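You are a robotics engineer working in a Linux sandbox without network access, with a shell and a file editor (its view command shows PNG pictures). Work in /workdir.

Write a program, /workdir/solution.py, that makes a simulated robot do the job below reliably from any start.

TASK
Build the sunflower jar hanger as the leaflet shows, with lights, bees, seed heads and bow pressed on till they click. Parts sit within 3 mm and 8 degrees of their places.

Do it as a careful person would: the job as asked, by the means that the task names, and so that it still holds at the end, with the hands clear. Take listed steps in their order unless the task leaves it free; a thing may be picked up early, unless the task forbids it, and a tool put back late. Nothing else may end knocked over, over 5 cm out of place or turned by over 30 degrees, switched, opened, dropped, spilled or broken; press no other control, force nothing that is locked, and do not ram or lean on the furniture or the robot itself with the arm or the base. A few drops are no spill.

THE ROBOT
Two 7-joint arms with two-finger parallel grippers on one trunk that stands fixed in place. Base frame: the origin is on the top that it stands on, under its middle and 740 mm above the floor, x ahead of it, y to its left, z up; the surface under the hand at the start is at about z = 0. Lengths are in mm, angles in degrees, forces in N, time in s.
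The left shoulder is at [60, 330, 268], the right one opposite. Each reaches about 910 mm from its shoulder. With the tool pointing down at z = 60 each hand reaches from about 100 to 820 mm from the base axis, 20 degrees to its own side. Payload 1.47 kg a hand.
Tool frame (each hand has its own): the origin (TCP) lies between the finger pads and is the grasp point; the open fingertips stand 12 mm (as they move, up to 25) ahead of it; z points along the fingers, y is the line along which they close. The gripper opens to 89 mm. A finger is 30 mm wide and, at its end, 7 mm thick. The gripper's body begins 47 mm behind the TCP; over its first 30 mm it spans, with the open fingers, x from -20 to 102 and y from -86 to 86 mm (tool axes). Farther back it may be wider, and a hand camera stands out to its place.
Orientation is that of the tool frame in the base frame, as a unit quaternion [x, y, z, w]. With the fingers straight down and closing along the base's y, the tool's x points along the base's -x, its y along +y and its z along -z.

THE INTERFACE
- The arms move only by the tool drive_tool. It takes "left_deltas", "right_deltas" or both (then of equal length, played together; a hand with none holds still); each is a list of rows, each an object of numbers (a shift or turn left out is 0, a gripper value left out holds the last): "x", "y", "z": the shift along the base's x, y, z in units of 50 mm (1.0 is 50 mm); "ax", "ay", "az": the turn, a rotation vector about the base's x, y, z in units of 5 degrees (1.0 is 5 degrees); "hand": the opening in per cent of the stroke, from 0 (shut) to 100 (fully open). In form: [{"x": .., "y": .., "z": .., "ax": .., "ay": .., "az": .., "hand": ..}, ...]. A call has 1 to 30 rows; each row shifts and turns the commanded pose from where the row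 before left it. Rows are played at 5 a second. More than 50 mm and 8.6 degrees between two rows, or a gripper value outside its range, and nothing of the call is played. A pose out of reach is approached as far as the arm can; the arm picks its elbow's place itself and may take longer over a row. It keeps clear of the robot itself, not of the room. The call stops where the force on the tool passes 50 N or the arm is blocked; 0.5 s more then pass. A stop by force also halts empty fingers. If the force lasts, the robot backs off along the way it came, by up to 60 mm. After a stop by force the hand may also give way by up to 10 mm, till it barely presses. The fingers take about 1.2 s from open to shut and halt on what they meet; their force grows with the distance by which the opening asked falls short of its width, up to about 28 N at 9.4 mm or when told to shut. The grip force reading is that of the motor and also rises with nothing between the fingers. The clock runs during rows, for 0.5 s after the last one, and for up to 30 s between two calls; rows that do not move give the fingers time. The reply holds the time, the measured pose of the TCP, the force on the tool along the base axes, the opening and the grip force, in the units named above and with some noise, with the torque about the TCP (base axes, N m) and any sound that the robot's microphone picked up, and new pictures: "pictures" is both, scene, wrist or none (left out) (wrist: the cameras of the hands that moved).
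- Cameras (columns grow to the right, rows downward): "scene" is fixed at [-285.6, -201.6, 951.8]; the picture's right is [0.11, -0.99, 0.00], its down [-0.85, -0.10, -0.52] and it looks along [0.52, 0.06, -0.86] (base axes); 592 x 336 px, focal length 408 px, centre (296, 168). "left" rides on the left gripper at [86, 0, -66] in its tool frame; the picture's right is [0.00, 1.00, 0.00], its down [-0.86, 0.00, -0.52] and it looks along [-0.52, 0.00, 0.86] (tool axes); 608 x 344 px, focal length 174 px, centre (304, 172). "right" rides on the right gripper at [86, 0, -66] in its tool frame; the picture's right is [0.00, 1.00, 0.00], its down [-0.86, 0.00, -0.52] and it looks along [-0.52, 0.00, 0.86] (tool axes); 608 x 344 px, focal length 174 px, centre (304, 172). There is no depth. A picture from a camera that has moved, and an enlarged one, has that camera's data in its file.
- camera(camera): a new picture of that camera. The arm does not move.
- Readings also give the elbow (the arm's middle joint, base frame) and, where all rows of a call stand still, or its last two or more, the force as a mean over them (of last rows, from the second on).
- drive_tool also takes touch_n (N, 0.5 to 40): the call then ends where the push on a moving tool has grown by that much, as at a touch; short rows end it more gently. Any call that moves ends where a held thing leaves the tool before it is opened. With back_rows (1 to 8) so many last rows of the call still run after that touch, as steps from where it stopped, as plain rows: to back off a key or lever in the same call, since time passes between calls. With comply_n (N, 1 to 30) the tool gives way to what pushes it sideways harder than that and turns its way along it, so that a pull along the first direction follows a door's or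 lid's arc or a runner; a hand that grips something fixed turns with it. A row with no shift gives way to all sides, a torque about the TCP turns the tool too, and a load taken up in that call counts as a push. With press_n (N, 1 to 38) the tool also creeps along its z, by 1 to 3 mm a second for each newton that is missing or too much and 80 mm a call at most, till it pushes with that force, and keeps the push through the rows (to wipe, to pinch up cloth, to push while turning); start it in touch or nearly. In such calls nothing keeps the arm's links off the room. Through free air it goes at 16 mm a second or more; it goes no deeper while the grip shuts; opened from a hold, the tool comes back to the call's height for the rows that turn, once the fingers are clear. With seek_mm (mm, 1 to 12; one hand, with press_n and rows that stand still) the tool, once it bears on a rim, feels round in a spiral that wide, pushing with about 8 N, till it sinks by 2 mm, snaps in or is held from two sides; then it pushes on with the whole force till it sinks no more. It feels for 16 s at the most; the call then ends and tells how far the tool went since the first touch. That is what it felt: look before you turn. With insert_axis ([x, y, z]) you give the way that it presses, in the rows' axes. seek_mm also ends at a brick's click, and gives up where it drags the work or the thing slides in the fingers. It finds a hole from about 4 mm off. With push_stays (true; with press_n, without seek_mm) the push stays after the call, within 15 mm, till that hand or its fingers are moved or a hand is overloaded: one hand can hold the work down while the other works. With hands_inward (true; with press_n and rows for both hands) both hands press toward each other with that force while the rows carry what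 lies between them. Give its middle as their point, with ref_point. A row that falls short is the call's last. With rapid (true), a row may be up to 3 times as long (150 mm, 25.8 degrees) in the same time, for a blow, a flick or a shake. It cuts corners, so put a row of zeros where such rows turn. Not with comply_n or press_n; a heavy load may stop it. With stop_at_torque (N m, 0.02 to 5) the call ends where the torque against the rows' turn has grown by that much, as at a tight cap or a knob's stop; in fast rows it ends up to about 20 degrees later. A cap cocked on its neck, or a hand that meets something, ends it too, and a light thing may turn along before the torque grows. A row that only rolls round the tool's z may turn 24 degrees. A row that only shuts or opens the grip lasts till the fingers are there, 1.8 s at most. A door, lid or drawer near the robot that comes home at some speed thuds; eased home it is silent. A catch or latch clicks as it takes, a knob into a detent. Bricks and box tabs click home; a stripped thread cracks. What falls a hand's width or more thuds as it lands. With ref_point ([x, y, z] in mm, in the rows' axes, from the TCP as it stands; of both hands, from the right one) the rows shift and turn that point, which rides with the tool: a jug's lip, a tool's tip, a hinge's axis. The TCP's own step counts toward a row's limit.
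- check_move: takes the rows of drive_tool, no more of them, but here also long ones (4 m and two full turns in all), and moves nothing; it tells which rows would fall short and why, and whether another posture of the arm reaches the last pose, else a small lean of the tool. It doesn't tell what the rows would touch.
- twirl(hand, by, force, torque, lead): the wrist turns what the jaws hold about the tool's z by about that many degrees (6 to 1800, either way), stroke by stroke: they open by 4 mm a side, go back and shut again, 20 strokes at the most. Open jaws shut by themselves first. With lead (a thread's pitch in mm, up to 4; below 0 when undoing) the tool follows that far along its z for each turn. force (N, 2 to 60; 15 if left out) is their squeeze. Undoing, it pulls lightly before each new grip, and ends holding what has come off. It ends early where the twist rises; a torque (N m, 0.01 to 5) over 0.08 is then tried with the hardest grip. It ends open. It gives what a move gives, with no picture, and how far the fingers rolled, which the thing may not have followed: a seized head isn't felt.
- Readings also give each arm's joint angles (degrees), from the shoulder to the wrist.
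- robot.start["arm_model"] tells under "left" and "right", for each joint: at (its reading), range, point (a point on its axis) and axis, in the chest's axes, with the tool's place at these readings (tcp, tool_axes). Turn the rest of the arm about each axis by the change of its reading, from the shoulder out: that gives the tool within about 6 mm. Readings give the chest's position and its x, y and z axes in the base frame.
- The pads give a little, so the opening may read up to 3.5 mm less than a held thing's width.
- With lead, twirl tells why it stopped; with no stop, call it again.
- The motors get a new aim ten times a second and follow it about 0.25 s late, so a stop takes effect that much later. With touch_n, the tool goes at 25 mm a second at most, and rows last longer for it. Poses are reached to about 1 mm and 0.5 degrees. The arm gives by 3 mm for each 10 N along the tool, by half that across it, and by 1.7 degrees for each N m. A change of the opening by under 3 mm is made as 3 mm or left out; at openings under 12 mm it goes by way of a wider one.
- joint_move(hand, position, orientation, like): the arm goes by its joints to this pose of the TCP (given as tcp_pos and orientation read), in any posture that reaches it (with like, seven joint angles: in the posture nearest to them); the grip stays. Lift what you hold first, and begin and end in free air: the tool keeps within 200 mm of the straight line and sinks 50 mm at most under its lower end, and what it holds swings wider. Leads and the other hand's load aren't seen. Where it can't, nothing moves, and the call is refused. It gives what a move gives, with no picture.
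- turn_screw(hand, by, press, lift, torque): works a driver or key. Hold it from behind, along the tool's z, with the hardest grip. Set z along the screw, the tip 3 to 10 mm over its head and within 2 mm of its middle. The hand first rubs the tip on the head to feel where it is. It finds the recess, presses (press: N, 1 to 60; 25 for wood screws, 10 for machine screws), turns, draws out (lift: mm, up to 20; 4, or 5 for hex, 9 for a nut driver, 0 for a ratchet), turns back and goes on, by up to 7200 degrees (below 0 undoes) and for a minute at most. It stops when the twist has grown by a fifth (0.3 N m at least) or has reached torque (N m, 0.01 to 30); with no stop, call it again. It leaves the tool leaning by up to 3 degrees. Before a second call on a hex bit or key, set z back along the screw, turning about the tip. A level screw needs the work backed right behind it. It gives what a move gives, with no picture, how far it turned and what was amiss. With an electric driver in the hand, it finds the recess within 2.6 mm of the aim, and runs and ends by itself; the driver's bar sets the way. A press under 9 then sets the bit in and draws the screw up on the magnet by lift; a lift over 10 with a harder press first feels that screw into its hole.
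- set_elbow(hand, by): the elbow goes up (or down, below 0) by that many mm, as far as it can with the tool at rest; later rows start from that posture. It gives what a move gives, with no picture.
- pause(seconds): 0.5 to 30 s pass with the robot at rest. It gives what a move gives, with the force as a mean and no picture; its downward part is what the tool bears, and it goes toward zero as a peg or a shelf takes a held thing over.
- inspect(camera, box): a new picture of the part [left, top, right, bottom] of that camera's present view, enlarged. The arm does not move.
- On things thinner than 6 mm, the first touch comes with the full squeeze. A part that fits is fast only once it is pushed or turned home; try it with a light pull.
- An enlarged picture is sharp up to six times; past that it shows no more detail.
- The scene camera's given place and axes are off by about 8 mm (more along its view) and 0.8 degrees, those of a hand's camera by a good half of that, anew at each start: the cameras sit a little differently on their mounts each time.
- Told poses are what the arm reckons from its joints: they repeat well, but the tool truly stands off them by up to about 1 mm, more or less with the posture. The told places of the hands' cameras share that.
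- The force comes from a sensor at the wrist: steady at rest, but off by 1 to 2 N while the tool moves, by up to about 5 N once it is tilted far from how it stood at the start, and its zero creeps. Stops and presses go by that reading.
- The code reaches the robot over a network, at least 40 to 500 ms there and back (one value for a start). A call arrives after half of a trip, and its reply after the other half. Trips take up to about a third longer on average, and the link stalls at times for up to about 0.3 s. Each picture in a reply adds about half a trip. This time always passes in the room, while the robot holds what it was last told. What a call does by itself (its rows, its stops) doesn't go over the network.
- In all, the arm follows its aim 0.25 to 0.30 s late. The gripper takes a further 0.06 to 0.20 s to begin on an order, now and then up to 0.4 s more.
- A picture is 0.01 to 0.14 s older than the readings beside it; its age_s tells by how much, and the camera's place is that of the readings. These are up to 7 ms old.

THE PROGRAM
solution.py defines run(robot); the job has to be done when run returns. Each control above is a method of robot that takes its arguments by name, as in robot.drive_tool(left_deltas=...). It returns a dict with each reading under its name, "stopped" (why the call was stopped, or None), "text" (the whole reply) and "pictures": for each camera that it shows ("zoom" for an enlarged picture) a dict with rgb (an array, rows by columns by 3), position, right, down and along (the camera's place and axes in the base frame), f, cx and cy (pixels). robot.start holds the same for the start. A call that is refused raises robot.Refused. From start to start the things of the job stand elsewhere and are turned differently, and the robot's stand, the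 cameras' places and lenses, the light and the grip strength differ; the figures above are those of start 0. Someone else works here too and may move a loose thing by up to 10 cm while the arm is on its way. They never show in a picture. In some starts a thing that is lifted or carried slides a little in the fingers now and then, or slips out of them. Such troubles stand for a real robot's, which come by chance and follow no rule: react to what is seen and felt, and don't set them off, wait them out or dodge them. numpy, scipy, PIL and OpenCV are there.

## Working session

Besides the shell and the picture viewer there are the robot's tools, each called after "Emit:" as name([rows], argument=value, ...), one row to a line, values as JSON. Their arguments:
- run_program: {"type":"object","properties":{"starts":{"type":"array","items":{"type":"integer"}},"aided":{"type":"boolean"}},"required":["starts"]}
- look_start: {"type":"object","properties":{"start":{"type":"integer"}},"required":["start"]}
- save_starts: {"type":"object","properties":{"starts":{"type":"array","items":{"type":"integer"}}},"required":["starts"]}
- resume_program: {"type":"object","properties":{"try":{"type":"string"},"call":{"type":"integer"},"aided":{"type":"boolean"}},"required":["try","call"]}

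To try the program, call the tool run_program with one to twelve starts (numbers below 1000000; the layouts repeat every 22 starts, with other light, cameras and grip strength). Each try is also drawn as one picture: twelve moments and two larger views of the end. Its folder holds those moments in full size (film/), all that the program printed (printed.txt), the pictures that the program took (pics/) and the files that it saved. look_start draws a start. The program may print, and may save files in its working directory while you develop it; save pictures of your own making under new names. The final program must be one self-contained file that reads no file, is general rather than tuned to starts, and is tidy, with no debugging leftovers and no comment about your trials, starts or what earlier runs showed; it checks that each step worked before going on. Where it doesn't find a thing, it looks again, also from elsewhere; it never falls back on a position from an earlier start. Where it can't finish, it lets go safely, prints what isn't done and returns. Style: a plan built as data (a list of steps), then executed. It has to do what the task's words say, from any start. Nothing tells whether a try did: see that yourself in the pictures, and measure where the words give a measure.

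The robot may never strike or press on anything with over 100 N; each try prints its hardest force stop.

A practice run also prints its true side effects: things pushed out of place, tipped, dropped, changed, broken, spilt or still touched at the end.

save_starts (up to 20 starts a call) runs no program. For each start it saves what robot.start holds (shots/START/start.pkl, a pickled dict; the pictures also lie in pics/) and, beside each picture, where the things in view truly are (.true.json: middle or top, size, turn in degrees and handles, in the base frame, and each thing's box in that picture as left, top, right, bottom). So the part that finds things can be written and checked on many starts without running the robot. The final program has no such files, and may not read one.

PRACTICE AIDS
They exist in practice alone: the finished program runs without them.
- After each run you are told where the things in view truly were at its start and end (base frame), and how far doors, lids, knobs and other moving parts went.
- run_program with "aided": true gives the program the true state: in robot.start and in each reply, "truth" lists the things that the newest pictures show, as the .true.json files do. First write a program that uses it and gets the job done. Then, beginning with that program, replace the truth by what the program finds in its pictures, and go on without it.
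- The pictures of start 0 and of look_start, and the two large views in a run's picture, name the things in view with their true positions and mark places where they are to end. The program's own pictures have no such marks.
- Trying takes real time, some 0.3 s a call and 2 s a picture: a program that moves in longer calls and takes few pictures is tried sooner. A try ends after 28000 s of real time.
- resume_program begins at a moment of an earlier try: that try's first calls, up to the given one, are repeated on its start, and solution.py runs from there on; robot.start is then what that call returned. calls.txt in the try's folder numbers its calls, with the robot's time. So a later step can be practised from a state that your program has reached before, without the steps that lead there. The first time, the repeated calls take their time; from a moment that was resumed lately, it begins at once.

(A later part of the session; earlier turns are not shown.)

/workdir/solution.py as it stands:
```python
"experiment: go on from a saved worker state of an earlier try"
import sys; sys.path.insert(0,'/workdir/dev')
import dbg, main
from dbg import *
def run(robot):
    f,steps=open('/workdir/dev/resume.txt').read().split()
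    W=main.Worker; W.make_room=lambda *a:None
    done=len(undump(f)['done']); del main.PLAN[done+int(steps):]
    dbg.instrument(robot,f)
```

```bash
cd /workdir; cut -c1-200 runs/039_start6/trace.txt
```

```text
[0 730s] STEP bee 3 real 0
[0 730s]  plan bee 3 cpu2 None
[17 741s]   stock [139.0, 276.0] 444.0 cpu9 found ['bee[443.0, 87.0]', 'bow[290.0, 142.0]', 'light[172.0, -68.0]'] unk 616 known 15
[17 741s]  plan bee 3 cpu0 bee@[443.3, 86.6, 7.4] y57.1 l0.0 right c7.2 tilt36 open 31 ease 0.0  -> [209.0, 34.0]
[23 758s]   stock [443.0, 87.0] 71.0 cpu2 found ['bee@[442.6, 85.4, 7.4] y57.5 l0.0 T[442.0, 88.0, 7.0] y-123.0 tilt180 z[0.0, 15.0]'] unk 0 known 15
[29 770s]   picked w 16.6
[35 776s]   stock [202.0, 34.0] 120 cpu0 found ['light@[171.9, -68.8, 6.5] y-86.2 l89.0 T[171.0, -68.0, 6.0] y-180.0 tilt89 z[-2.0, 14.0]'] unk 0 known 14
[37 782s]   lower F 2 left -0.9 off [0.1, 0.1] F [-1.4, -0.4, 0.9]
[56 790s]   stock [195.0, 35.0] 444.0 cpu17 found ['bow[290.0, 142.0]', 'bee[202.0, 53.0]', 'bee[402.0, -158.0]', 'light[434.0, 19.0]', 'light[451.0, 235.0]', 'light[172.0, -69.0]'] unk 1452 known 16
[56 790s]  plan bee 3 cpu1 bee@[202.3, 53.2, 9.6] y-92.8 l90.0 right c3.8 tilt0 open 43 ease 0.0  -> [184.0, 35.0]
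[62 815s]   stock [202.0, 53.0] 71.0 cpu3 found ['bee@[201.3, 53.2, 9.6] y-90.2 l90.0 '] unk 0 known 16
[68 828s]   picked w 32.0
[73 832s]   stock [180.0, 35.0] 120 cpu0 found ['light@[172.3, -68.5, 6.5] y-85.8 l89.0 T[171.0, -68.0, 6.0] y-180.0 tilt89 z[-2.0, 14.0]'] unk 0 known 15
[75 838s]   lower F 2 left -0.8 off [0.0, 0.0] F [-0.8, -1.0, 1.2]
[93 846s]   stock [195.0, 35.0] 444.0 cpu13 found ['rack[384.0, 159.0]', 'bow[290.0, 142.0]', 'light[434.0, 19.0]', 'light[173.0, -181.0]', 'light[451.0, 235.0]', 'bee[187.0, 33.0]', 'light[172.0, -69
[93 846s]  plan bee 3 cpu0 bee@[187.3, 33.2, 7.4] y-82.5 l0.0 right c4.6 tilt14 open 31 ease 0.0  
[99 866s]   stock [187.0, 33.0] 71.0 cpu1 found ['bee@[187.1, 33.4, 7.4] y-82.9 l0.0 T[186.0, 34.0, 7.0] y98.0 tilt0 z[0.0, 15.0]'] unk 0 known 16
[105 877s]   picked w 18.9
[110 883s]   held q1.08 n 1 moved [-0.2, 0.2, -0.2, -0.1, 0.2, 0.7] w 18.9 bee@[283.8, -343.4, 36.1] y-91.7 l0.3 T[284.0, -343.0, 36.0] y88.0 tilt0 z[29.0, 44.0]
[111 883s]   board q1.00 n 1 moved [-0.3, -0.0, 0.4] [-0.03, -0.01, -0.04]
[114 888s]   lower F 4 left 1.2 off [0.2, 0.0] F [0.2, 1.1, 0.7]
[114 888s]   in True at [0.2, 0.0, 1.2]
[117 889s]   sits bee 3 True q1.04 rel [-0.2, 0.4, 1.6, -0.0, 0.2, -0.4] bee@[283.6, -342.8, 21.0] y-91.3 l0.1 T[283.0, -342.0, 21.0] y89.0 tilt0 z[13.0, 28.0]
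[119 892s]   pressplan right tilt0 ease 0.0
[125 904s]   lower F 3 left 1.5 off [0.0, -0.4] F [0.0, 0.3, 0.6]
[131 912s]   PRESS bee 3 right clicks 1 maxF 31
[135 915s]   board q1.08 n 1 moved [-0.1, -0.3, 0.1] [0.02, 0.04, 0.08]
[136 915s]   CHECK bee 3 True q1.12 rel [-0.1, 0.2, -0.2, 0.2, -0.1, -0.6] bee@[283.2, -343.2, 19.4] y-91.4 l0.2 
[142 923s]   board q0.99 n 1 moved [0.2, 0.1, -0.3] [-0.01, -0.02, 0.01]
[152 923s]   stock [361.0, -210.0] 444.0 cpu16 found ['large orange ring[294.0, -537.0]', 'rack[384.0, 159.0]', 'small yellow ring[549.0, -497.0]', 'bow[290.0, 142.0]', 'bee[403.0, -159.0]', 'light[43
[156 944s]   board q0.99 n 1 moved [-0.5, 0.3, 0.0] [0.01, 0.0, 0.1]
[157 944s]   CHECK bee 1 False q0.00 rel [0.0, -0.0, 0.0, -0.0, 0.0, -0.0] bee@[375.7, -140.1, 19.2] y-90.7 l0.0 T[403.0, -160.0, 21.0] y32.0 tilt90 z[9.0, 32.0]
[167 960s]   board q0.95 n 1 moved [0.6, 0.8, 0.1] [0.03, -0.04, -0.09]
[168 960s]   CHECK bee 1 True q0.99 rel [0.1, -0.1, 0.1, -0.2, -0.2, 0.3] bee@[376.2, -139.3, 19.4] y-90.4 l0.2 T[403.0, -160.0, 21.0] y32.0 tilt90 z[9.0, 32.0]
[172 962s]   board q0.96 n 1 moved [-0.1, -0.1, -0.1] [-0.01, 0.01, 0.02]
[173 962s]   CHECK bee 2 False q0.03 rel [2.0, -0.9, 0.1, 0.1, 0.3, 0.3] bee@[320.5, -188.6, 19.3] y-90.5 l0.3 
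[178 968s]   board q0.89 n 1 moved [-0.0, -0.0, 0.2] [-0.0, 0.01, -0.0]
[179 968s]   CHECK bee 2 False q0.04 rel [-1.1, -1.2, 0.0, 0.1, -0.1, -0.1] bee@[320.2, -185.5, 19.4] y-90.9 l0.2 
[183 972s]   board q0.91 n 1 moved [0.1, 0.2, -0.2] [-0.03, 0.03, -0.01]
[184 972s]   CHECK bee 2 False q0.01 rel [1.1, 0.9, -0.1, -0.0, 0.1, 0.1] bee@[322.4, -187.6, 19.1] y-90.7 l0.1 
[188 976s]   board q0.91 n 1 moved [0.7, -1.5, 0.3] [0.05, -0.03, -0.03]
[189 976s]   CHECK bee 2 False q0.05 rel [-0.3, -0.2, 0.0, 0.0, -0.1, -0.2] bee@[322.1, -187.6, 19.5] y-91.0 l0.1 
[199 990s]   board q0.99 n 1 moved [-0.7, 0.4, -0.4] [-0.02, 0.01, -0.02]
[200 990s]   CHECK bee 2 False q0.03 rel [1.5, -0.1, 0.1, 0.0, 0.1, 0.3] bee@[321.5, -189.0, 19.1] y-90.5 l0.2 
[204 994s]   board q1.08 n 1 moved [-0.3, -0.1, 0.4] [0.0, 0.02, 0.01]
[205 994s]   CHECK bee 2 False q0.03 rel [-0.3, 0.1, 0.0, 0.0, 0.0, -0.2] bee@[321.4, -187.3, 19.5] y-91.0 l0.0 
[205 994s] PRINT bee 2: it has come loose
[209 997s]   board q0.86 n 1 moved [0.6, 1.8, -0.4] [-0.0, -0.01, 0.01]
[210 997s]   CHECK bee 3 False q0.00 rel [-0.0, 0.0, 0.0, -0.0, -0.0, 0.0] bee@[283.8, -341.3, 19.1] y-90.8 l0.0 T[283.0, -342.0, 20.0] y89.0 tilt0 z[12.0, 27.0]
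[219 1011s]   board q0.91 n 1 moved [-0.2, -0.9, 0.5] [-0.01, 0.0, 0.01]
[220 1011s]   CHECK bee 3 True q0.95 rel [-0.0, 0.0, -0.1, -0.1, -0.2, -0.6] bee@[283.7, -342.2, 19.5] y-91.4 l0.2 T[283.0, -342.0, 20.0] y89.0 tilt0 z[12.0, 27.0]
[220 1011s] STEP bee 2 real 273
[220 1011s]  plan bee 2 cpu1 bee@[402.7, -159.0, 21.4] y-148.9 l90.0 left c6.6 tilt0 open 43 ease 0.0  -> [214.0, 34.0]
[228 1020s]   stock [403.0, -159.0] 71.0 cpu2 found ['bee@[402.8, -157.9, 21.7] y-151.5 l90.0 T[403.0, -160.0, 21.0] y32.0 tilt90 z[9.0, 32.0]'] unk 0 known 15
[234 1031s]   picked w 31.7
[239 1038s]   stock [210.0, 34.0] 120 cpu0 found [] unk 0 known 14
[241 1044s]   lower F 2 left -0.6 off [-0.1, 0.3] F [-0.8, 0.3, 0.4]
[264 1054s]   stock [225.0, 34.0] 444.0 cpu17 found ['rack[384.0, 160.0]', 'bow[290.0, 143.0]', 'light[434.0, 20.0]', 'light[451.0, 236.0]', 'bee[217.0, 34.0]', 'light[173.0, -180.0]', 'light[172.0, -
[264 1054s]  plan bee 2 cpu0 bee@[217.3, 33.8, 7.4] y91.8 l0.0 left c2.7 tilt0 open 31 ease 0.0  
[270 1078s]   stock [217.0, 34.0] 71.0 cpu1 found ['bee@[217.2, 34.1, 7.4] y91.8 l0.0 T[217.0, 34.0, 7.0] y-89.0 tilt0 z[0.0, 15.0]'] unk 0 known 15
[276 1088s]   picked w 18.9
[282 1097s]   held q1.05 n 1 moved [0.8, 0.1, -0.0, -0.0, -0.0, 0.6] w 18.9 bee@[321.6, -186.4, 36.8] y-91.1 l0.2 T[322.0, -186.0, 37.0] y89.0 tilt0 z[29.0, 44.0]
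[283 1097s]   board q0.99 n 1 moved [-0.4, -0.2, -0.1] [-0.02, -0.06, 0.03]
[286 1102s]   lower F 4 left 1.4 off [0.1, -0.2] F [0.1, -0.3, 0.8]
[286 1102s]   in True at [0.1, -0.2, 1.4]
[289 1104s]   sits bee 2 True q1.00 rel [0.1, -0.0, 1.5, -0.1, 0.5, 0.1] bee@[321.3, -187.1, 20.9] y-90.7 l0.5 T[321.0, -187.0, 21.0] y89.0 tilt0 z[13.0, 28.0]
[291 1106s]   pressplan left tilt0 ease 0.0
[294 1113s]   lower F 3 left 1.5 off [-0.1, -0.5] F [0.1, -0.2, 0.6]
[298 1119s]   PRESS bee 2 left clicks 1 maxF 19
[302 1122s]   board q0.97 n 1 moved [-0.0, -0.1, 0.1] [0.01, 0.02, 0.0]
[303 1122s]   CHECK bee 2 True q0.97 rel [-0.1, -0.0, 0.1, 0.1, 0.1, 0.4] bee@[321.3, -186.9, 19.6] y-90.3 l0.2 T[321.0, -187.0, 20.0] y90.0 tilt0 z[12.0, 27.0]
[307 1130s] PRINT The jar hanger is built.
[307 1130s] END real 392
```

```bash
cd /workdir; cp dev/x_drop.py solution.py; cat dev/drops.py
```

```text
import sys,glob,re
for d in sorted(glob.glob(f'/workdir/runs/{sys.argv[1]}_start*')):
    if len(sys.argv)>2 and d.split('start')[1] not in sys.argv[2:]: continue
    steps=[]
    for l in open(d+'/trace.txt'):
        m=re.match(r'\[(\d+) (\d+)s\] +(.*)',l)
        if not m: continue
        t=m[3]
        if t.startswith('STEP'): steps.append([f'{m[1]} '+t[5:t.index(' real')],[],0])
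        if not steps: continue
        ev=steps[-1][1]
        def add(s):
            if ev and ev[-1].rstrip('+')==s: ev[-1]+='+'
            else: ev.append(s)
        if 'INJECT' in t: add('DROP-'+t.split(' tilt')[0].split()[-1]); steps[-1][2]=1
        elif t.startswith('TROUBLE') and 'injected' not in t:
            s=t.split(' ',2)[2]; steps[-1][2]=1
            for a,b in (('slipped','SLIP'),('no longer','SLIP'),("isn't where",'gone'),("get down",'nodown'),("didn't close",'noclose'),('no room','noroom'),('made out in','unseen'),("won't go",'wontgo'),('in the way','blocked'),('free way','noway'),('sit right','nosit'),("isn't free",'notfree'),("brought",'nobring'),('can be found','NOTFOUND'),('shifted','shifted'),("board can't",'noboard'),('set down','noset'),('stopped on','stopped')):
                if a in s: s=b; break
            add(s[:40])
        elif t.startswith('plan'):
            if 'None' in t: add('none')
            else:
                mm=re.search(r'@\[(\S+), (\S+), (\S+)\] y\S+ l(\S+)',t); add('P(z%.0f l%.0f)'%(float(mm[3]),float(mm[4]))+'>'*('->' in t))
        elif 'PRINT Stopped' in t: add('FAILED')
    print('==',d[14:])
    for n,ev,f in steps:
        if f: s=' '.join(ev[1:]); print('  ',n,':',s if len(s)<230 else s[:190]+' ... '+s[-30:])
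```

Emit:
run_program(starts=[3,5,9,11,16,1,13,21], aided=true)

```text
start 3: the program ran to its end; ended at 2319 s after 1879 calls; force stops 0; side effects: none; picture: runs/040_start3/film.png
truly, at the start (base frame, mm): jar shaped board middle [364.0, -181.0, 27.0], turned -45.0 degrees; wooden leaf middle [693.0, -409.0, 5.0], turned -96.0 degrees; wooden leaf middle [572.0, -181.0, 5.0], turned 157.0 degrees; wooden leaf middle [731.0, -509.0, 5.0], turned -155.0 degrees; large orange petal ring middle [525.0, -368.0, 6.0], turned -34.0 degrees; large yellow petal ring middle [782.0, -282.0, 6.0], turned -161.0 degrees; small orange petal ring middle [533.0, -560.0, 6.0], turned 41.0 degrees; small yellow petal ring middle [850.0, -440.0, 6.0], turned -124.0 degrees; raffia band middle [208.0, -25.0, 6.0], turned -47.0 degrees; welcome plate middle [103.0, -105.0, 5.0], turned 40.0 degrees; peg light middle [301.0, 158.0, 6.0], turned 45.0 degrees; peg light middle [124.0, 34.0, 6.0], turned -91.0 degrees; peg light middle [467.0, -32.0, 6.0], turned 53.0 degrees; peg light middle [417.0, 8.0, 6.0], turned -176.0 degrees; resin bee middle [41.0, 160.0, 7.0], turned -49.0 degrees; resin bee middle [175.0, -342.0, 7.0], turned 42.0 degrees
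truly, at the end (base frame, mm): jar shaped board middle [361.0, -186.0, 27.0], turned -45.0 degrees; wooden leaf middle [471.0, -265.0, 17.0], turned -163.0 degrees; wooden leaf middle [461.0, -196.0, 17.0], turned 155.0 degrees; wooden leaf middle [351.0, -258.0, 17.0], turned -30.0 degrees; large orange petal ring middle [525.0, -368.0, 6.0], turned -34.0 degrees; large yellow petal ring middle [782.0, -282.0, 6.0], turned -161.0 degrees; small orange petal ring middle [533.0, -560.0, 6.0], turned 41.0 degrees; small yellow petal ring middle [850.0, -440.0, 6.0], turned -124.0 degrees; raffia band middle [270.0, -94.0, 18.0], turned -45.0 degrees; welcome plate middle [274.0, -171.0, 17.0], turned 46.0 degrees; peg light middle [388.0, -94.0, 21.0], turned 148.0 degrees; peg light middle [520.0, -233.0, 21.0], turned -123.0 degrees; peg light middle [552.0, -88.0, 6.0], turned 49.0 degrees; peg light middle [290.0, -237.0, 21.0], turned -15.0 degrees; peg light middle [458.0, -154.0, 21.0], turned 121.0 degrees; resin bee middle [328.0, -133.0, 20.0], turned 135.0 degrees
Not done: light 5, large orange ring, small orange ring, lar

start 5: the program ran to its end; ended at 3389 s after 2097 calls; force stops 0; side effects: none; picture: runs/040_start5/film.png
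truly, at the start (base frame, mm): jar shaped board middle [362.0, -189.0, 27.0], turned -90.0 degrees; wooden leaf middle [140.0, -206.0, 5.0], turned 6.0 degrees; large orange petal ring middle [257.0, -552.0, 6.0], turned -7.0 degrees; large yellow petal ring middle [631.0, -593.0, 6.0], turned 133.0 degrees; small orange petal ring middle [353.0, -715.0, 6.0], turned -84.0 degrees; small yellow petal ring middle [431.0, -440.0, 6.0], turned -30.0 degrees; raffia band middle [437.0, 28.0, 6.0], turned -94.0 degrees; welcome plate middle [280.0, 340.0, 5.0], turned 134.0 degrees; peg light middle [451.0, 262.0, 6.0], turned -21.0 degrees; peg light middle [197.0, 237.0, 6.0], turned 65.0 degrees; peg light middle [128.0, 30.0, 6.0], turned -147.0 degrees; peg light middle [621.0, 69.0, 6.0], turned 6.0 degrees; peg light middle [506.0, 166.0, 6.0], turned 120.0 degrees; resin bee middle [433.0, 131.0, 7.0], turned 76.0 degrees; resin bee middle [405.0, 358.0, 7.0], turned 0.0 degrees; resin bee middle [324.0, 55.0, 7.0], turned 18.0 degrees
truly, at the end (base frame, mm): jar shaped board middle [360.0, -188.0, 27.0], turned -91.0 degrees; wooden leaf middle [302.0, -231.0, 17.0], turned 104.0 degrees; wooden leaf middle [424.0, -266.0, 17.0], turned -71.0 degrees; wooden leaf middle [381.0, -322.0, 17.0], turned 152.0 degrees; large orange petal ring middle [257.0, -552.0, 6.0], turned -7.0 degrees; large yellow petal ring middle [631.0, -593.0, 6.0], turned 133.0 degrees; small orange petal ring middle [353.0, -715.0, 6.0], turned -84.0 degrees; small yellow petal ring middle [431.0, -440.0, 6.0], turned -30.0 degrees; raffia band middle [362.0, -58.0, 18.0], turned -91.0 degrees; welcome plate middle [309.0, -115.0, 17.0], turned -1.0 degrees; peg light middle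 [445.0, -142.0, 21.0], turned -108.0 degrees; peg light middle [451.0, -234.0, 21.0], turned -106.0 degrees; peg light middle [439.0, -334.0, 21.0], turned 14.0 degrees; peg light middle [533.0, -205.0, 6.0], turned -179.0 degrees; resin bee middle [375.0, -128.0, 20.0], turned 90.0 degrees; resin bee middle [321.0, -175.0, 20.0], turned 90.0 degrees
Not done: light 5, large orange ring, small orange ring, lar

start 9: the program ran to its end; ended at 2817 s after 2494 calls; force stops 0; side effects: none; picture: runs/040_start9/film.png
truly, at the start (base frame, mm): jar shaped board middle [384.0, -215.0, 27.0], turned -81.0 degrees; wooden leaf middle [167.0, -199.0, 5.0], turned 89.0 degrees; wooden leaf middle [298.0, -611.0, 5.0], turned 147.0 degrees; wooden leaf middle [518.0, -537.0, 5.0], turned -19.0 degrees; large orange petal ring middle [251.0, -755.0, 6.0], turned 25.0 degrees; large yellow petal ring middle [222.0, -482.0, 6.0], turned -67.0 degrees; small orange petal ring middle [623.0, -672.0, 6.0], turned 179.0 degrees; small yellow petal ring middle [602.0, -492.0, 6.0], turned -175.0 degrees; raffia band middle [289.0, 21.0, 6.0], turned -97.0 degrees; welcome plate middle [299.0, 93.0, 5.0], turned 5.0 degrees; peg light middle [182.0, 102.0, 6.0], turned -137.0 degrees; peg light middle [229.0, 139.0, 6.0], turned -145.0 degrees; peg light middle [287.0, 323.0, 6.0], turned -134.0 degrees; peg light middle [218.0, -102.0, 6.0], turned 135.0 degrees; peg light middle [419.0, 31.0, 6.0], turned 40.0 degrees; resin bee middle [552.0, 88.0, 7.0], turned 60.0 degrees
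truly, at the end (base frame, mm): jar shaped board middle [382.0, -219.0, 27.0], turned -79.0 degrees; wooden leaf middle [334.0, -272.0, 17.0], turned -64.0 degrees; wooden leaf middle [460.0, -282.0, 17.0], turned 121.0 degrees; wooden leaf middle [430.0, -345.0, 17.0], turned 163.0 degrees; large orange petal ring middle [251.0, -755.0, 6.0], turned 25.0 degrees; large yellow petal ring middle [222.0, -482.0, 6.0], turned -67.0 degrees; small orange petal ring middle [623.0, -672.0, 6.0], turned 179.0 degrees; small yellow petal ring middle [602.0, -492.0, 6.0], turned -175.0 degrees; raffia band middle [357.0, -92.0, 18.0], turned -79.0 degrees; welcome plate middle [317.0, -158.0, 17.0], turned 11.0 degrees; peg light middle [534.0, -343.0, 16.0], turned -84.0 degrees; peg light middle [488.0, -346.0, 21.0], turned -32.0 degrees; peg light middle [480.0, -246.0, 21.0], turned 115.0 degrees; resin bee middle [384.0, -156.0, 20.0], turned 102.0 degrees; resin bee middle [340.0, -214.0, 20.0], turned 101.0 degrees; resin bee middle [335.0, -374.0, 20.0], turned 102.0 degrees
Not done: light 5, large orange ring, small orange ring, lar

start 11: the program ran to its end; ended at 3084 s after 2047 calls; force stops 0; side effects: none; picture: runs/040_start11/film.png
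truly, at the start (base frame, mm): jar shaped board middle [285.0, -238.0, 27.0], turned -89.0 degrees; wooden leaf middle [233.0, -515.0, 5.0], turned 75.0 degrees; wooden leaf middle [298.0, -616.0, 5.0], turned -70.0 degrees; wooden leaf middle [440.0, -181.0, 5.0], turned -73.0 degrees; large yellow petal ring middle [147.0, -663.0, 6.0], turned -167.0 degrees; small orange petal ring middle [396.0, -624.0, 6.0], turned -104.0 degrees; small yellow petal ring middle [504.0, -603.0, 6.0], turned 45.0 degrees; raffia band middle [260.0, -26.0, 6.0], turned -96.0 degrees; welcome plate middle [223.0, 52.0, 5.0], turned -22.0 degrees; peg light middle [147.0, 241.0, 6.0], turned 109.0 degrees; peg light middle [386.0, 197.0, 6.0], turned -155.0 degrees; peg light middle [223.0, 248.0, 6.0], turned 64.0 degrees; peg light middle [502.0, 76.0, 6.0], turned 8.0 degrees; peg light middle [399.0, 133.0, 6.0], turned 177.0 degrees; resin bee middle [470.0, 228.0, 7.0], turned 48.0 degrees; resin bee middle [452.0, 140.0, 7.0], turned 126.0 degrees
truly, at the end (base frame, mm): jar shaped board middle [294.0, -221.0, 27.0], turned -88.0 degrees; wooden leaf middle [237.0, -265.0, 17.0], turned 106.0 degrees; wooden leaf middle [319.0, -353.0, 17.0], turned -26.0 degrees; wooden leaf middle [360.0, -296.0, 17.0], turned -69.0 degrees; large orange petal ring middle [75.0, -462.0, 6.0], turned -19.0 degrees; large yellow petal ring middle [147.0, -663.0, 6.0], turned -167.0 degrees; small orange petal ring middle [396.0, -624.0, 6.0], turned -104.0 degrees; small yellow petal ring middle [504.0, -603.0, 6.0], turned 45.0 degrees; raffia band middle [291.0, -91.0, 18.0], turned -88.0 degrees; welcome plate middle [240.0, -150.0, 17.0], turned 1.0 degrees; peg light middle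 [378.0, -364.0, 21.0], turned 168.0 degrees; peg light middle [138.0, -344.0, 6.0], turned -127.0 degrees; peg light middle [208.0, -208.0, 21.0], turned 63.0 degrees; peg light middle [377.0, -172.0, 21.0], turned -15.0 degrees; resin bee middle [306.0, -160.0, 20.0], turned 92.0 degrees; resin bee middle [222.0, -366.0, 20.0], turned 93.0 degrees
Not done: light 5, large orange ring, small orange ring, lar

start 16: the program ran to its end; ended at 1633 s after 1191 calls; force stops 0; side effects: none; picture: runs/040_start16/film.png
truly, at the start (base frame, mm): jar shaped board middle [321.0, -202.0, 27.0], turned 88.0 degrees; wooden leaf middle [180.0, -511.0, 5.0], turned 86.0 degrees; wooden leaf middle [478.0, -305.0, 5.0], turned -163.0 degrees; wooden leaf middle [289.0, -428.0, 5.0], turned -4.0 degrees; large orange petal ring middle [305.0, -525.0, 6.0], turned -93.0 degrees; large yellow petal ring middle [414.0, -478.0, 6.0], turned 96.0 degrees; small orange petal ring middle [489.0, -710.0, 6.0], turned 121.0 degrees; small yellow petal ring middle [600.0, -476.0, 6.0], turned -16.0 degrees; raffia band middle [323.0, 30.0, 6.0], turned 85.0 degrees; welcome plate middle [581.0, 260.0, 5.0], turned -115.0 degrees; peg light middle [192.0, 105.0, 6.0], turned 163.0 degrees; peg light middle [479.0, 78.0, 6.0], turned 110.0 degrees; peg light middle [435.0, 62.0, 6.0], turned -176.0 degrees; peg light middle [224.0, 267.0, 6.0], turned 144.0 degrees; peg light middle [491.0, -129.0, 6.0], turned 27.0 degrees; resin bee middle [458.0, 335.0, 7.0], turned 125.0 degrees
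truly, at the end (base frame, mm): jar shaped board middle [326.0, -203.0, 27.0], turned 85.0 degrees; wooden leaf middle [388.0, -165.0, 17.0], turned -80.0 degrees; wooden leaf middle [269.0, -121.0, 17.0], turned -75.0 degrees; wooden leaf middle [315.0, -68.0, 17.0], turned 147.0 degrees; large orange petal ring middle [291.0, -189.0, 28.0], turned -43.0 degrees; large yellow petal ring middle [291.0, -189.0, 40.0], turned 151.0 degrees; small orange petal ring middle [366.0, -107.0, 28.0], turned -172.0 degrees; small yellow petal ring middle [366.0, -107.0, 40.0], turned -5.0 degrees; raffia band middle [315.0, -333.0, 18.0], turned 85.0 degrees; welcome plate middle [373.0, -281.0, 17.0], turned 174.0 degrees; peg light middle [410.0, -225.0, 21.0], turned 26.0 degrees; peg light middle [258.0, -52.0, 21.0], turned -156.0 degrees; peg light middle [239.0, -151.0, 21.0], turned 146.0 degrees; peg light middle [420.0, -130.0, 21.0], turned -50.0 degrees; peg light middle [238.0, -243.0, 21.0], turned -18.0 degrees; resin bee middle [413.0, -67.0, 20.0], turned -95.0 degrees

start 1: the program ran to its end; ended at 4910 s after 3341 calls; force stops 0; side effects: none; picture: runs/040_start1/film.png
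truly, at the start (base frame, mm): jar shaped board middle [287.0, -195.0, 27.0], turned -94.0 degrees; wooden leaf middle [579.0, -492.0, 5.0], turned 87.0 degrees; wooden leaf middle [360.0, -567.0, 5.0], turned 175.0 degrees; wooden leaf middle [607.0, -681.0, 5.0], turned -30.0 degrees; large orange petal ring middle [190.0, -546.0, 6.0], turned -101.0 degrees; large yellow petal ring middle [470.0, -547.0, 6.0], turned -93.0 degrees; small orange petal ring middle [327.0, -694.0, 6.0], turned 91.0 degrees; small yellow petal ring middle [679.0, -507.0, 6.0], turned 163.0 degrees; raffia band middle [266.0, 64.0, 6.0], turned -93.0 degrees; welcome plate middle [457.0, 156.0, 5.0], turned -179.0 degrees; peg light middle [453.0, 276.0, 6.0], turned 34.0 degrees; peg light middle [209.0, 100.0, 6.0], turned 100.0 degrees; peg light middle [524.0, 230.0, 6.0], turned 59.0 degrees; peg light middle [573.0, 127.0, 6.0], turned 148.0 degrees; peg light middle [317.0, 209.0, 6.0], turned 116.0 degrees; resin bee middle [578.0, 215.0, 7.0], turned -160.0 degrees
truly, at the end (base frame, mm): jar shaped board middle [301.0, -185.0, 27.0], turned -93.0 degrees; wooden leaf middle [317.0, -319.0, 17.0], turned -31.0 degrees; wooden leaf middle [362.0, -266.0, 17.0], turned -73.0 degrees; wooden leaf middle [242.0, -225.0, 17.0], turned 102.0 degrees; large orange petal ring middle [336.0, -198.0, 28.0], turned 10.0 degrees; large yellow petal ring middle [337.0, -198.0, 40.0], turned -131.0 degrees; small orange petal ring middle [264.0, -283.0, 28.0], turned -170.0 degrees; small yellow petal ring middle [264.0, -283.0, 40.0], turned -55.0 degrees; raffia band middle [308.0, -56.0, 18.0], turned -93.0 degrees; welcome plate middle [253.0, -110.0, 17.0], turned -2.0 degrees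; peg light middle [209.0, -262.0, 21.0], turned 42.0 degrees; peg light middle [388.0, -143.0, 21.0], turned -16.0 degrees; peg light middle [216.0, -166.0, 21.0], turned -164.0 degrees; peg light middle [374.0, -334.0, 21.0], turned 171.0 degrees; peg light middle [390.0, -235.0, 21.0], turned -48.0 degrees; resin bee middle [262.0, -170.0, 20.0], turned 87.0 degrees
Not done: brown seed head, bow

start 13: the program ran to its end; ended at 2932 s after 1865 calls; force stops 0; side effects: none; picture: runs/040_start13/film.png
truly, at the start (base frame, mm): jar shaped board middle [343.0, -191.0, 27.0], turned -90.0 degrees; wooden leaf middle [142.0, -260.0, 5.0], turned 113.0 degrees; wooden leaf middle [272.0, -426.0, 5.0], turned -173.0 degrees; wooden leaf middle [437.0, -417.0, 5.0], turned 67.0 degrees; large orange petal ring middle [138.0, -534.0, 6.0], turned -134.0 degrees; large yellow petal ring middle [270.0, -603.0, 6.0], turned -103.0 degrees; small orange petal ring middle [598.0, -495.0, 6.0], turned -16.0 degrees; small yellow petal ring middle [394.0, -508.0, 6.0], turned -96.0 degrees; raffia band middle [306.0, 28.0, 6.0], turned -95.0 degrees; welcome plate middle [449.0, 321.0, 5.0], turned 49.0 degrees; peg light middle [423.0, 17.0, 6.0], turned 173.0 degrees; peg light middle [490.0, -48.0, 6.0], turned -91.0 degrees; peg light middle [550.0, 187.0, 6.0], turned 97.0 degrees; peg light middle [618.0, 86.0, 6.0], turned 34.0 degrees; peg light middle [203.0, -56.0, 6.0], turned -127.0 degrees; resin bee middle [316.0, 322.0, 7.0], turned -52.0 degrees
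truly, at the end (base frame, mm): jar shaped board middle [334.0, -198.0, 27.0], turned -91.0 degrees; wooden leaf middle [275.0, -240.0, 17.0], turned 104.0 degrees; wooden leaf middle [353.0, -332.0, 17.0], turned 151.0 degrees; wooden leaf middle [397.0, -277.0, 17.0], turned 109.0 degrees; large orange petal ring middle [138.0, -534.0, 6.0], turned -134.0 degrees; large yellow petal ring middle [270.0, -603.0, 6.0], turned -103.0 degrees; small orange petal ring middle [598.0, -495.0, 6.0], turned -16.0 degrees; small yellow petal ring middle [394.0, -508.0, 6.0], turned -96.0 degrees; raffia band middle [338.0, -69.0, 18.0], turned -92.0 degrees; welcome plate middle [284.0, -124.0, 17.0], turned -2.0 degrees; peg light middle [424.0, -245.0, 21.0], turned 164.0 degrees; peg light middle [123.0, -300.0, 6.0], turned -145.0 degrees; peg light middle [419.0, -153.0, 21.0], turned -106.0 degrees; peg light middle [249.0, -181.0, 21.0], turned -140.0 degrees; peg light middle [411.0, -345.0, 21.0], turned -171.0 degrees; resin bee middle [295.0, -184.0, 20.0], turned 88.0 degrees
Not done: light 5, large orange ring, small orange ring, lar

start 21: the program ran to its end; ended at 2785 s after 1973 calls; force stops 0; side effects: none; picture: runs/040_start21/film.png
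truly, at the start (base frame, mm): jar shaped board middle [356.0, -209.0, 27.0], turned -91.0 degrees; wooden leaf middle [234.0, -609.0, 5.0], turned 110.0 degrees; wooden leaf middle [445.0, -729.0, 5.0], turned 138.0 degrees; large orange petal ring middle [567.0, -520.0, 6.0], turned 38.0 degrees; large yellow petal ring middle [259.0, -478.0, 6.0], turned -164.0 degrees; small orange petal ring middle [438.0, -608.0, 6.0], turned 84.0 degrees; small yellow petal ring middle [422.0, -479.0, 6.0], turned -96.0 degrees; raffia band middle [342.0, 16.0, 6.0], turned -78.0 degrees; welcome plate middle [418.0, 356.0, 5.0], turned -133.0 degrees; peg light middle [500.0, -8.0, 6.0], turned 3.0 degrees; peg light middle [519.0, 109.0, 6.0], turned 61.0 degrees; peg light middle [630.0, 190.0, 6.0], turned 45.0 degrees; resin bee middle [657.0, 96.0, 7.0], turned 28.0 degrees; resin bee middle [521.0, 281.0, 7.0], turned 17.0 degrees; resin bee middle [564.0, 125.0, 7.0], turned -96.0 degrees; red seed head middle [360.0, -636.0, 6.0], turned 83.0 degrees
truly, at the end (base frame, mm): jar shaped board middle [356.0, -209.0, 27.0], turned -94.0 degrees; wooden leaf middle [296.0, -249.0, 17.0], turned 101.0 degrees; wooden leaf middle [370.0, -343.0, 17.0], turned -31.0 degrees; wooden leaf middle [416.0, -290.0, 17.0], turned 106.0 degrees; large orange petal ring middle [392.0, -222.0, 28.0], turned 61.0 degrees; large yellow petal ring middle [392.0, -222.0, 40.0], turned -105.0 degrees; small orange petal ring middle [318.0, -306.0, 28.0], turned -17.0 degrees; small yellow petal ring middle [318.0, -306.0, 40.0], turned -82.0 degrees; raffia band middle [365.0, -79.0, 18.0], turned -94.0 degrees; welcome plate middle [309.0, -132.0, 17.0], turned -4.0 degrees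; peg light middle [427.0, -359.0, 21.0], turned -84.0 degrees; peg light middle [444.0, -260.0, 21.0], turned 97.0 degrees; peg light middle [443.0, -168.0, 21.0], turned 88.0 degrees; peg light middle [271.0, -188.0, 21.0], turned -94.0 degrees; peg light middle [263.0, -284.0, 21.0], turned -49.0 degrees; resin bee middle [317.0, -193.0, 20.0], turned 87.0 degrees
```

```bash
cd /workdir; python3 dev/drops.py 040
```

```text
== 040_start1
   141 leaf 2 : DROP-seat P(z22 l22) SLIP P(z22 l22) gone P(z17 l0)> P(z4 l0)
   418 raffia band : DROP-seat P(z6 l0)> P(z6 l0) SLIP P(z17 l15)> P(z6 l0)
   631 bee 2 : DROP-lift P(z7 l0)
   705 bee 3 : P(z10 l90)> noroom P(z10 l90)>+ DROP-lift P(z7 l0)
   914 light 1 : P(z17 l0) DROP-seat P(z6 l89)> noset+ P(z17 l0)
   1226 light 4 : P(z17 l0) DROP-lift P(z6 l89)>+ P(z17 l0)
   1383 light 5 : NOTFOUND none+++++++++++++ NOTFOUND none+++++++ P(z6 l89)> DROP-lift P(z6 l89)> P(z17 l0)
   2048 large orange ring : DROP-seat P(z51 l53)
   2117 small orange ring : DROP-seat P(z41 l52)
   2185 large yellow ring : DROP-seat P(z53 l40) gone P(z52 l40)
   2346 brown seed head : DROP-seat none+++++++++++++ NOTFOUND none++++ noway none++ stopped none+++++++++++++ NOTFOUND none++++++++++ stopped none+++++++++++++ NOTFOUND FAILED
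== 040_start11
   117 leaf 1 : DROP-lift P(z4 l0)
   211 leaf 3 : stopped
   258 welcome plate : DROP-seat P(z17 l0) gone P(z23 l13)> P(z4 l0)> P(z4 l0)
   438 bee 1 : DROP-seat P(z20 l0)
   510 bee 2 : DROP-lift P(z7 l0)
   829 light 4 : P(z17 l0) DROP-lift P(z6 l89)>+ P(z17 l0)
   989 light 5 : P(z17 l0) DROP-seat none+++++++ stopped none++++ stopped none+++++++++++++ NOTFOUND none stopped none+++++++++++++ NOTFOUND none+ stopped none+++ stopped none+++++++ stopped FAILED
== 040_start13
   56 leaf 1 : P(z4 l0) DROP-lift P(z4 l0) noclose P(z4 l0) gone P(z6 l1)
   218 leaf 3 : P(z4 l0) SLIP P(z16 l0) DROP-lift P(z16 l0)
   417 bee 1 : DROP-seat P(z20 l0)
   492 bee 2 : DROP-lift P(z7 l0)
   561 bee 3 : noroom P(z8 l2)> noroom P(z7 l0)> none+ P(z12 l44)> P(z10 l90)> P(z7 l0)
   937 light 3 : P(z17 l0) DROP-lift P(z6 l89)> P(z17 l0)
   1057 light 4 : P(z17 l0) DROP-seat P(z6 l89)>+ P(z17 l0)
   1220 light 5 : NOTFOUND none+++++++++++++ NOTFOUND none+++++++++++++ NOTFOUND FAILED
== 040_start16
   139 leaf 3 : DROP-seat P(z18 l2)
   203 welcome plate : P(z4 l0) DROP-seat P(z22 l11)
   484 light 1 : P(z17 l0) DROP-seat P(z29 l0)
   834 large orange ring : DROP-seat P(z30 l0)
   1006 red seed head : DROP-seat P(z18 l0)
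== 040_start21
   62 leaf 1 : P(z4 l0) DROP-lift P(z4 l0)
   140 leaf 2 : gone P(z4 l0)> P(z4 l0) unseen DROP-seat P(z16 l0) gone P(z16 l0)> gone P(z19 l3)> gone P(z20 l8)> gone P(z16 l0) gone P(z16 l0)> P(z5 l2) noclose P(z4 l0) gone P(z6 l2)
   480 raffia band : SLIP P(z6 l0) SLIP P(z18 l0)
   616 bee 2 : DROP-lift P(z7 l0) SLIP P(z10 l90)> P(z7 l0)
   760 bee 3 : DROP-lift P(z22 l90)> P(z10 l90)> P(z7 l0)
   1024 light 3 : P(z17 l0) DROP-lift P(z6 l89)> P(z17 l0)
   1146 light 4 : P(z17 l0) DROP-lift P(z6 l89)> P(z17 l0)
   1377 large orange ring : DROP-seat P(z40 l33)
   1448 small orange ring : DROP-seat P(z51 l68) gone P(z50 l68) gone P(z50 l68) gone P(z49 l68) gone P(z50 l68) gone P(z49 l68)
   1637 large yellow ring : DROP-lift P(z7 l2)
   1730 red seed head : DROP-lift P(z6 l0)> P(z18 l90)> P(z6 l0)
== 040_start3
   62 leaf 1 : P(z4 l0) DROP-seat P(z17 l2)
   145 leaf 2 : DROP-seat P(z23 l36)> P(z4 l0)
   229 leaf 3 : P(z4 l0) DROP-seat P(z26 l2)
   362 raffia band : DROP-seat P(z18 l0)
   572 light 1 : P(z17 l0) DROP-lift P(z6 l89)> P(z17 l0)
   685 light 2 : P(z17 l0) DROP-seat P(z6 l89)> P(z17 l0)
   815 light 3 : SLIP P(z6 l89)> P(z17 l0)
   923 light 4 : P(z17 l0) DROP-seat P(z30 l0)
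   1044 light 5 : stopped none+++++++++++++ NOTFOUND none+++++++++++++ NOTFOUND none+++++++++++++ NOTFOUND FAILED
== 040_start5
   59 leaf 1 : P(z4 l0) DROP-seat P(z18 l1)
   187 leaf 3 : P(z4 l0) DROP-seat P(z17 l2)> P(z4 l0)
   414 bee 1 : DROP-lift P(z7 l0) gone P(z7 l0)
   505 bee 2 : DROP-seat P(z19 l0)
   590 bee 3 : P(z10 l90)> noroom none++ P(z10 l90)> P(z7 l0)
   767 light 1 : P(z17 l0) DROP-seat P(z6 l89)> P(z17 l0)
   1021 light 4 : P(z17 l0) DROP-seat P(z6 l89)> P(z17 l0)
   1144 light 5 : P(z6 l89)> gone P(z6 l89)> gone P(z6 l89)> gone none++ P(z6 l89)> gone P(z6 l89)> gone P(z6 l89)> gone P(z6 l89)> gone P(z6 l89)> gone P(z6 l89)> gone P(z6 l89)> gone P(z6 l89)> gone P(z6 l8 ... e+++++++++++++ NOTFOUND FAILED
== 040_start9
   103 leaf 2 : P(z4 l0) DROP-seat P(z23 l27) nodown P(z22 l27)
   395 bee 3 : noclose P(z7 l0) gone P(z7 l0) DROP-lift P(z7 l0)> P(z10 l90)> noroom P(z10 l89)> P(z10 l90)> P(z7 l0)
   617 light 1 : DROP-lift P(z6 l89)> P(z17 l0)
   710 light 2 : DROP-lift P(z6 l89)> P(z17 l0)
   801 light 3 : P(z17 l0) DROP-seat P(z6 l89)> P(z17 l0)
   929 light 4 : DROP-lift P(z6 l89)> P(z17 l0)
   1022 light 5 : NOTFOUND none P(z15 l45) gone none++++ P(z15 l40) gone none++++ P(z16 l38) gone none++++ P(z16 l38) gone none++++ P(z16 l44) gone none++++ P(z16 l52) gone none++ P(z16 l49) gone none++ P(z16 ... e+++++++++++++ NOTFOUND FAILED
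```

```bash
cd /workdir; for s in 3 5 9; do echo == $s; grep -m1 bearings runs/040_start$s/trace.txt | cut -c1-100; done; awk -F'[][ ]' '$2+0>=1044 && $2+0<=1330' runs/040_start3/trace.txt | grep -v "cpu0 None" | cut -c1-220; echo; awk -F'[][ ]' '$2+0>=1144 && $2+0<=1330' runs/040_start5/trace.txt | cut -c1-220
```

```text
== 3
[62 60s] bearings leaflet [511.7, -42.6] 43.4 board@[377.1, -193.0, 26.5] y-44.5 l0.0 T[364.0, -181.
== 5
[59 66s] bearings leaflet [535.0, -200.0] 0.2 board@[362.0, -198.7, 26.5] y-90.5 l0.0 T[362.0, -189.
== 9
[57 56s] bearings leaflet [540.4, -197.0] -2.0 board@[389.2, -223.8, 26.5] y-80.6 l0.0 T[384.0, -215
[1044 1457s]   CHECK light 4 True q0.91 rel [0.4, 0.8, -0.2, 0.6, -0.2, -0.4] light@[290.0, -236.4, 21.1] y-45.5 l0.7 T[290.0, -237.0, 21.0] y-15.0 tilt0 z[4.0, 39.0]
[1044 1457s] STEP light 5 real 1856
[1065 1476s]   stock [556.0, -730.0] 444.0 cpu7 found ['small orange ring@[533.7, -559.7, 6.0] y14.9 l0.0 T[533.0, -560.0, 6.0] y41.0 tilt0 z[0.0, 12.0]', 'brown seed head@[601.4, -657.3, 6.0] y0.4 l0.0 '] unk 297 known 
[1070 1492s]   board q0.93 n 1 moved [1.3, 0.2, -0.2] [0.03, -0.03, 0.01]
[1082 1492s]   stock [271.0, -215.0] 444.0 cpu9 found ['red seed head@[370.6, -500.1, 6.0] y-1.0 l0.0 ', 'bow@[260.9, 85.6, 8.2] y44.1 l0.0 '] unk 126 known 8
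[1095 1516s]   stock [290.0, 381.0] 444.0 cpu1 found [] unk 0 known 8
[1100 1523s]   board q0.89 n 1 moved [-1.4, -0.5, -0.2] [-0.0, 0.02, -0.03]
[1111 1523s]   stock [271.0, -215.0] 444.0 cpu9 found ['large orange ring[524.0, -368.0]', 'red seed head[369.0, -501.0]', 'bow[260.0, 85.0]'] unk 9 known 8
[1126 1548s]   stock [-188.0, -30.0] 444.0 cpu6 found [] unk 457 known 8
[1133 1567s]   board q0.89 n 1 moved [0.2, 0.0, 0.2] [-0.01, 0.02, 0.0]
[1144 1567s]   stock [271.0, -215.0] 444.0 cpu12 found ['rack[157.0, 101.0]', 'large orange ring[524.0, -368.0]', 'small orange ring[533.0, -560.0]', 'red seed head[369.0, -501.0]', 'bow[260.0, 85.0]'] unk 6 known 8
[1156 1585s]   stock [434.0, 228.0] 444.0 cpu4 found ['bow@[259.7, 84.8, 8.2] y44.0 l0.0 '] unk 0 known 8
[1161 1599s]   board q0.92 n 1 moved [-0.2, -0.2, 0.3] [-0.01, -0.01, 0.0]
[1173 1599s]   stock [271.0, -215.0] 444.0 cpu14 found ['rack[157.0, 101.0]', 'large orange ring[524.0, -369.0]', 'small orange ring[533.0, -561.0]', 'red seed head[369.0, -501.0]', 'bow[259.0, 85.0]'] unk 120 known 8
[1178 1624s] PRINT light 5: the left arm was stopped on its way: it fell short
[1178 1624s] TROUBLE Trouble the left arm was stopped on its way: it fell short
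[1195 1632s]   stock [794.0, -588.0] 444.0 cpu7 found ['large yellow ring[783.0, -282.0]', 'small orange ring[535.0, -560.0]', 'small yellow ring[850.0, -440.0]', 'brown seed head[601.0, -658.0]'] unk 0 known 8
[1199 1646s]   board q0.93 n 1 moved [1.3, 1.1, -0.2] [0.04, -0.03, 0.04]
[1211 1646s]   stock [271.0, -215.0] 444.0 cpu9 found ['red seed head@[370.5, -499.8, 6.0] y-0.8 l0.0 ', 'bow@[260.5, 86.4, 8.2] y44.1 l0.0 '] unk 120 known 8
[1222 1660s]   stock [428.0, -769.0] 444.0 cpu7 found ['large orange ring[525.0, -368.0]', 'small orange ring[534.0, -559.0]', 'brown seed head[602.0, -657.0]'] unk 92 known 8
[1227 1674s]   board q0.94 n 1 moved [0.2, 0.5, -0.5] [-0.03, 0.02, -0.02]
[1238 1674s]   stock [271.0, -215.0] 444.0 cpu11 found ['rack[158.0, 102.0]', 'large orange ring[525.0, -367.0]', 'bow[261.0, 86.0]'] unk 42 known 8
[1249 1691s]   stock [764.0, -120.0] 444.0 cpu3 found ['large orange ring@[526.2, -367.2, 6.0] y17.1 l0.0 T[525.0, -368.0, 6.0] y-34.0 tilt0 z[0.0, 12.0]', 'large yellow ring@[782.9, -281.1, 6.0] y18.6 l0.0 T[782.0, -282
[1253 1699s]   board q0.93 n 1 moved [0.1, -0.3, 0.4] [0.01, -0.02, -0.0]
[1269 1699s]   stock [271.0, -215.0] 444.0 cpu12 found ['rack[158.0, 102.0]', 'large orange ring[526.0, -367.0]', 'red seed head[371.0, -500.0]', 'bow[261.0, 86.0]'] unk 6 known 8
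[1273 1718s]   board q0.95 n 1 moved [-0.2, -0.1, 0.2] [-0.03, 0.01, 0.03]
[1284 1718s]   stock [297.0, -150.0] 444.0 cpu10 found ['rack[158.0, 101.0]', 'large orange ring[526.0, -368.0]', 'red seed head[371.0, -501.0]'] unk 17 known 8
[1288 1733s]   board q0.95 n 1 moved [-0.2, 0.1, 0.0] [0.02, -0.04, 0.0]
[1299 1733s]   stock [271.0, -215.0] 444.0 cpu7 found ['large orange ring[526.0, -367.0]', 'red seed head[371.0, -500.0]', 'bow[260.0, 86.0]'] unk 6 known 8
[1304 1750s]   board q0.94 n 1 moved [0.5, -0.2, -0.2] [0.02, 0.04, -0.04]
[1315 1750s]   stock [297.0, -150.0] 444.0 cpu8 found ['rack@[158.4, 101.7, 8.0] y45.0 l0.0 ', 'bow@[260.9, 86.2, 8.2] y44.0 l0.0 '] unk 89 known 8
[1319 1763s]   board q0.95 n 1 moved [-0.4, 0.3, -0.1] [-0.01, 0.01, 0.0]
[1330 1763s]   stock [271.0, -215.0] 444.0 cpu10 found ['rack[158.0, 102.0]', 'large orange ring[526.0, -367.0]', 'bow[261.0, 86.0]'] unk 23 known 8

[1144 1684s]   CHECK light 4 True q0.92 rel [0.3, 1.0, -0.3, 0.8, -0.6, 0.2] light@[275.7, -172.9, 20.7] y-90.3 l1.0 T[275.0, -172.0, 21.0] y105.0 tilt0 z[4.0, 39.0]
[1144 1684s] STEP light 5 real 1959
[1144 1684s]  plan light 5 cpu2 None
[1149 1692s]   board q0.93 n 1 moved [0.4, -0.8, 0.5] [0.04, -0.1, -0.05]
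[1159 1692s]   stock [455.0, -100.0] 444.0 cpu4 found ['small yellow ring@[432.7, -442.3, 6.0] y21.9 l0.0 T[431.0, -440.0, 6.0] y-30.0 tilt0 z[0.0, 12.0]'] unk 9 known 9
[1159 1692s]  plan light 5 cpu2 None
[1163 1704s]   board q0.90 n 1 moved [-0.6, 0.0, 0.0] [-0.01, 0.02, 0.04]
[1174 1704s]   stock [306.0, -176.0] 444.0 cpu13 found ['large orange ring[258.0, -555.0]', 'small yellow ring[433.0, -442.0]', 'red seed head[401.0, -536.0]', 'brown seed head[321.0, -455.0]'] unk 92 known 9
[1174 1704s]  plan light 5 cpu2 None
[1174 1704s]   SWEEP light@[529.4, -102.2, 6.5] y-90.6 l89.0 ('left', [522.7, -61.6, 32.6], 'z', [0.42, 0.0, -0.91], [-0.0, -90.0, 0.0]) ease 1.3 cpu18
[1189 1773s]   board q0.78 n 1 moved [0.2, -0.4, -0.1] [0.07, 0.05, -0.17]
[1199 1773s]   stock [515.0, -160.0] 444.0 cpu11 found ['rack[383.0, 158.0]', 'small yellow ring[432.0, -442.0]', 'red seed head[399.0, -535.0]', 'brown seed head[320.0, -455.0]', 'light[529.0, -185.0]'] unk 9 known 9
[1199 1773s]  plan light 5 cpu2 light@[529.4, -185.3, 6.5] y-89.8 l89.0 right c10.8 tilt8 open 46 ease 1.0  -> [538.0, 94.0]
[1205 1796s]   stock [529.0, -185.0] 61.55 cpu0 found [] unk 0 known 9
[1205 1796s] PRINT light 5: the light isn't where it was
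[1205 1796s] TROUBLE Trouble the light isn't where it was
[1210 1803s]   board q0.75 n 1 moved [-0.1, 0.5, -0.2] [0.01, -0.02, 0.01]
[1219 1803s]   stock [515.0, -190.0] 444.0 cpu8 found ['rack[383.0, 159.0]', 'large yellow ring[631.0, -594.0]', 'brown seed head[320.0, -454.0]', 'light[529.0, -185.0]'] unk 0 known 9
[1219 1803s]  plan light 5 cpu2 light@[529.4, -184.9, 6.5] y-89.5 l89.0 left c13.2 tilt8 open 46 ease 1.0  -> [568.0, 66.0]
[1229 1832s]   stock [529.0, -185.0] 61.55 cpu0 found [] unk 0 known 9
[1229 1832s] PRINT light 5: the light isn't where it was
[1229 1832s] TROUBLE Trouble the light isn't where it was
[1237 1846s]   board q0.70 n 1 moved [0.1, -0.0, -0.1] [-0.01, 0.0, -0.03]
[1246 1846s]   stock [515.0, -190.0] 444.0 cpu9 found ['large yellow ring[631.0, -594.0]', 'small yellow ring[432.0, -441.0]', 'red seed head[399.0, -535.0]', 'brown seed head[320.0, -454.0]', 'light[529.0, -185.0]'] unk
[1246 1846s]  plan light 5 cpu2 light@[529.5, -184.8, 6.5] y-89.8 l89.0 right c15.5 tilt8 open 46 ease 1.0  -> [190.0, 5.0]
[1253 1872s]   stock [529.0, -185.0] 61.55 cpu0 found [] unk 0 known 9
[1253 1872s] PRINT light 5: the light isn't where it was
[1253 1872s] TROUBLE Trouble the light isn't where it was
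[1258 1878s]   board q0.75 n 1 moved [-0.0, -0.4, 0.3] [-0.01, 0.01, 0.03]
[1267 1878s]   stock [515.0, -190.0] 444.0 cpu9 found ['large yellow ring[631.0, -595.0]', 'small yellow ring[431.0, -442.0]', 'red seed head[399.0, -535.0]', 'brown seed head[320.0, -455.0]', 'light[529.0, -185.0]'] unk
[1267 1878s]  plan light 5 cpu2 None
[1272 1900s]   board q0.78 n 1 moved [-0.2, 0.0, -0.2] [0.01, 0.0, -0.03]
[1282 1900s]   stock [515.0, -160.0] 444.0 cpu5 found ['brown seed head@[320.0, -454.3, 6.0] y5.4 l0.0 '] unk 8 known 9
[1282 1900s]  plan light 5 cpu2 None
[1286 1914s]   board q0.73 n 1 moved [-0.2, 0.3, -0.1] [0.02, -0.01, -0.0]
[1296 1914s]   stock [529.0, -147.0] 444.0 cpu5 found ['rack@[383.2, 158.8, 8.0] y-0.0 l0.0 ', 'small yellow ring@[431.2, -441.1, 6.0] y21.8 l0.0 T[431.0, -440.0, 6.0] y-30.0 tilt0 z[0.0, 12.0]'] unk 0 known 9
[1296 1914s]  plan light 5 cpu2 None
[1296 1914s]   SWEEP light@[529.5, -185.2, 6.5] y-89.2 l89.0 ('right', [522.8, -225.8, 32.6], 'z', [0.42, -0.0, -0.91], [0.0, 90.0, 0.0]) ease 1.3 cpu13
[1307 1957s]   board q0.71 n 1 moved [0.4, 0.1, 0.3] [-0.01, 0.01, 0.04]
[1317 1957s]   stock [515.0, -130.0] 444.0 cpu12 found ['rack[384.0, 159.0]', 'small yellow ring[432.0, -441.0]', 'red seed head[399.0, -535.0]', 'brown seed head[320.0, -454.0]', 'bow[587.0, 286.0]', 'light[529.0, -179.
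[1317 1957s]  plan light 5 cpu2 light@[529.2, -179.4, 6.5] y-88.7 l89.0 left c15.7 tilt8 open 46 ease 1.0  -> [486.0, 80.0]
[1327 1991s]   stock [529.0, -179.0] 61.55 cpu0 found [] unk 0 known 9
[1327 1991s] PRINT light 5: the light isn't where it was
[1327 1991s] TROUBLE Trouble the light isn't where it was
```

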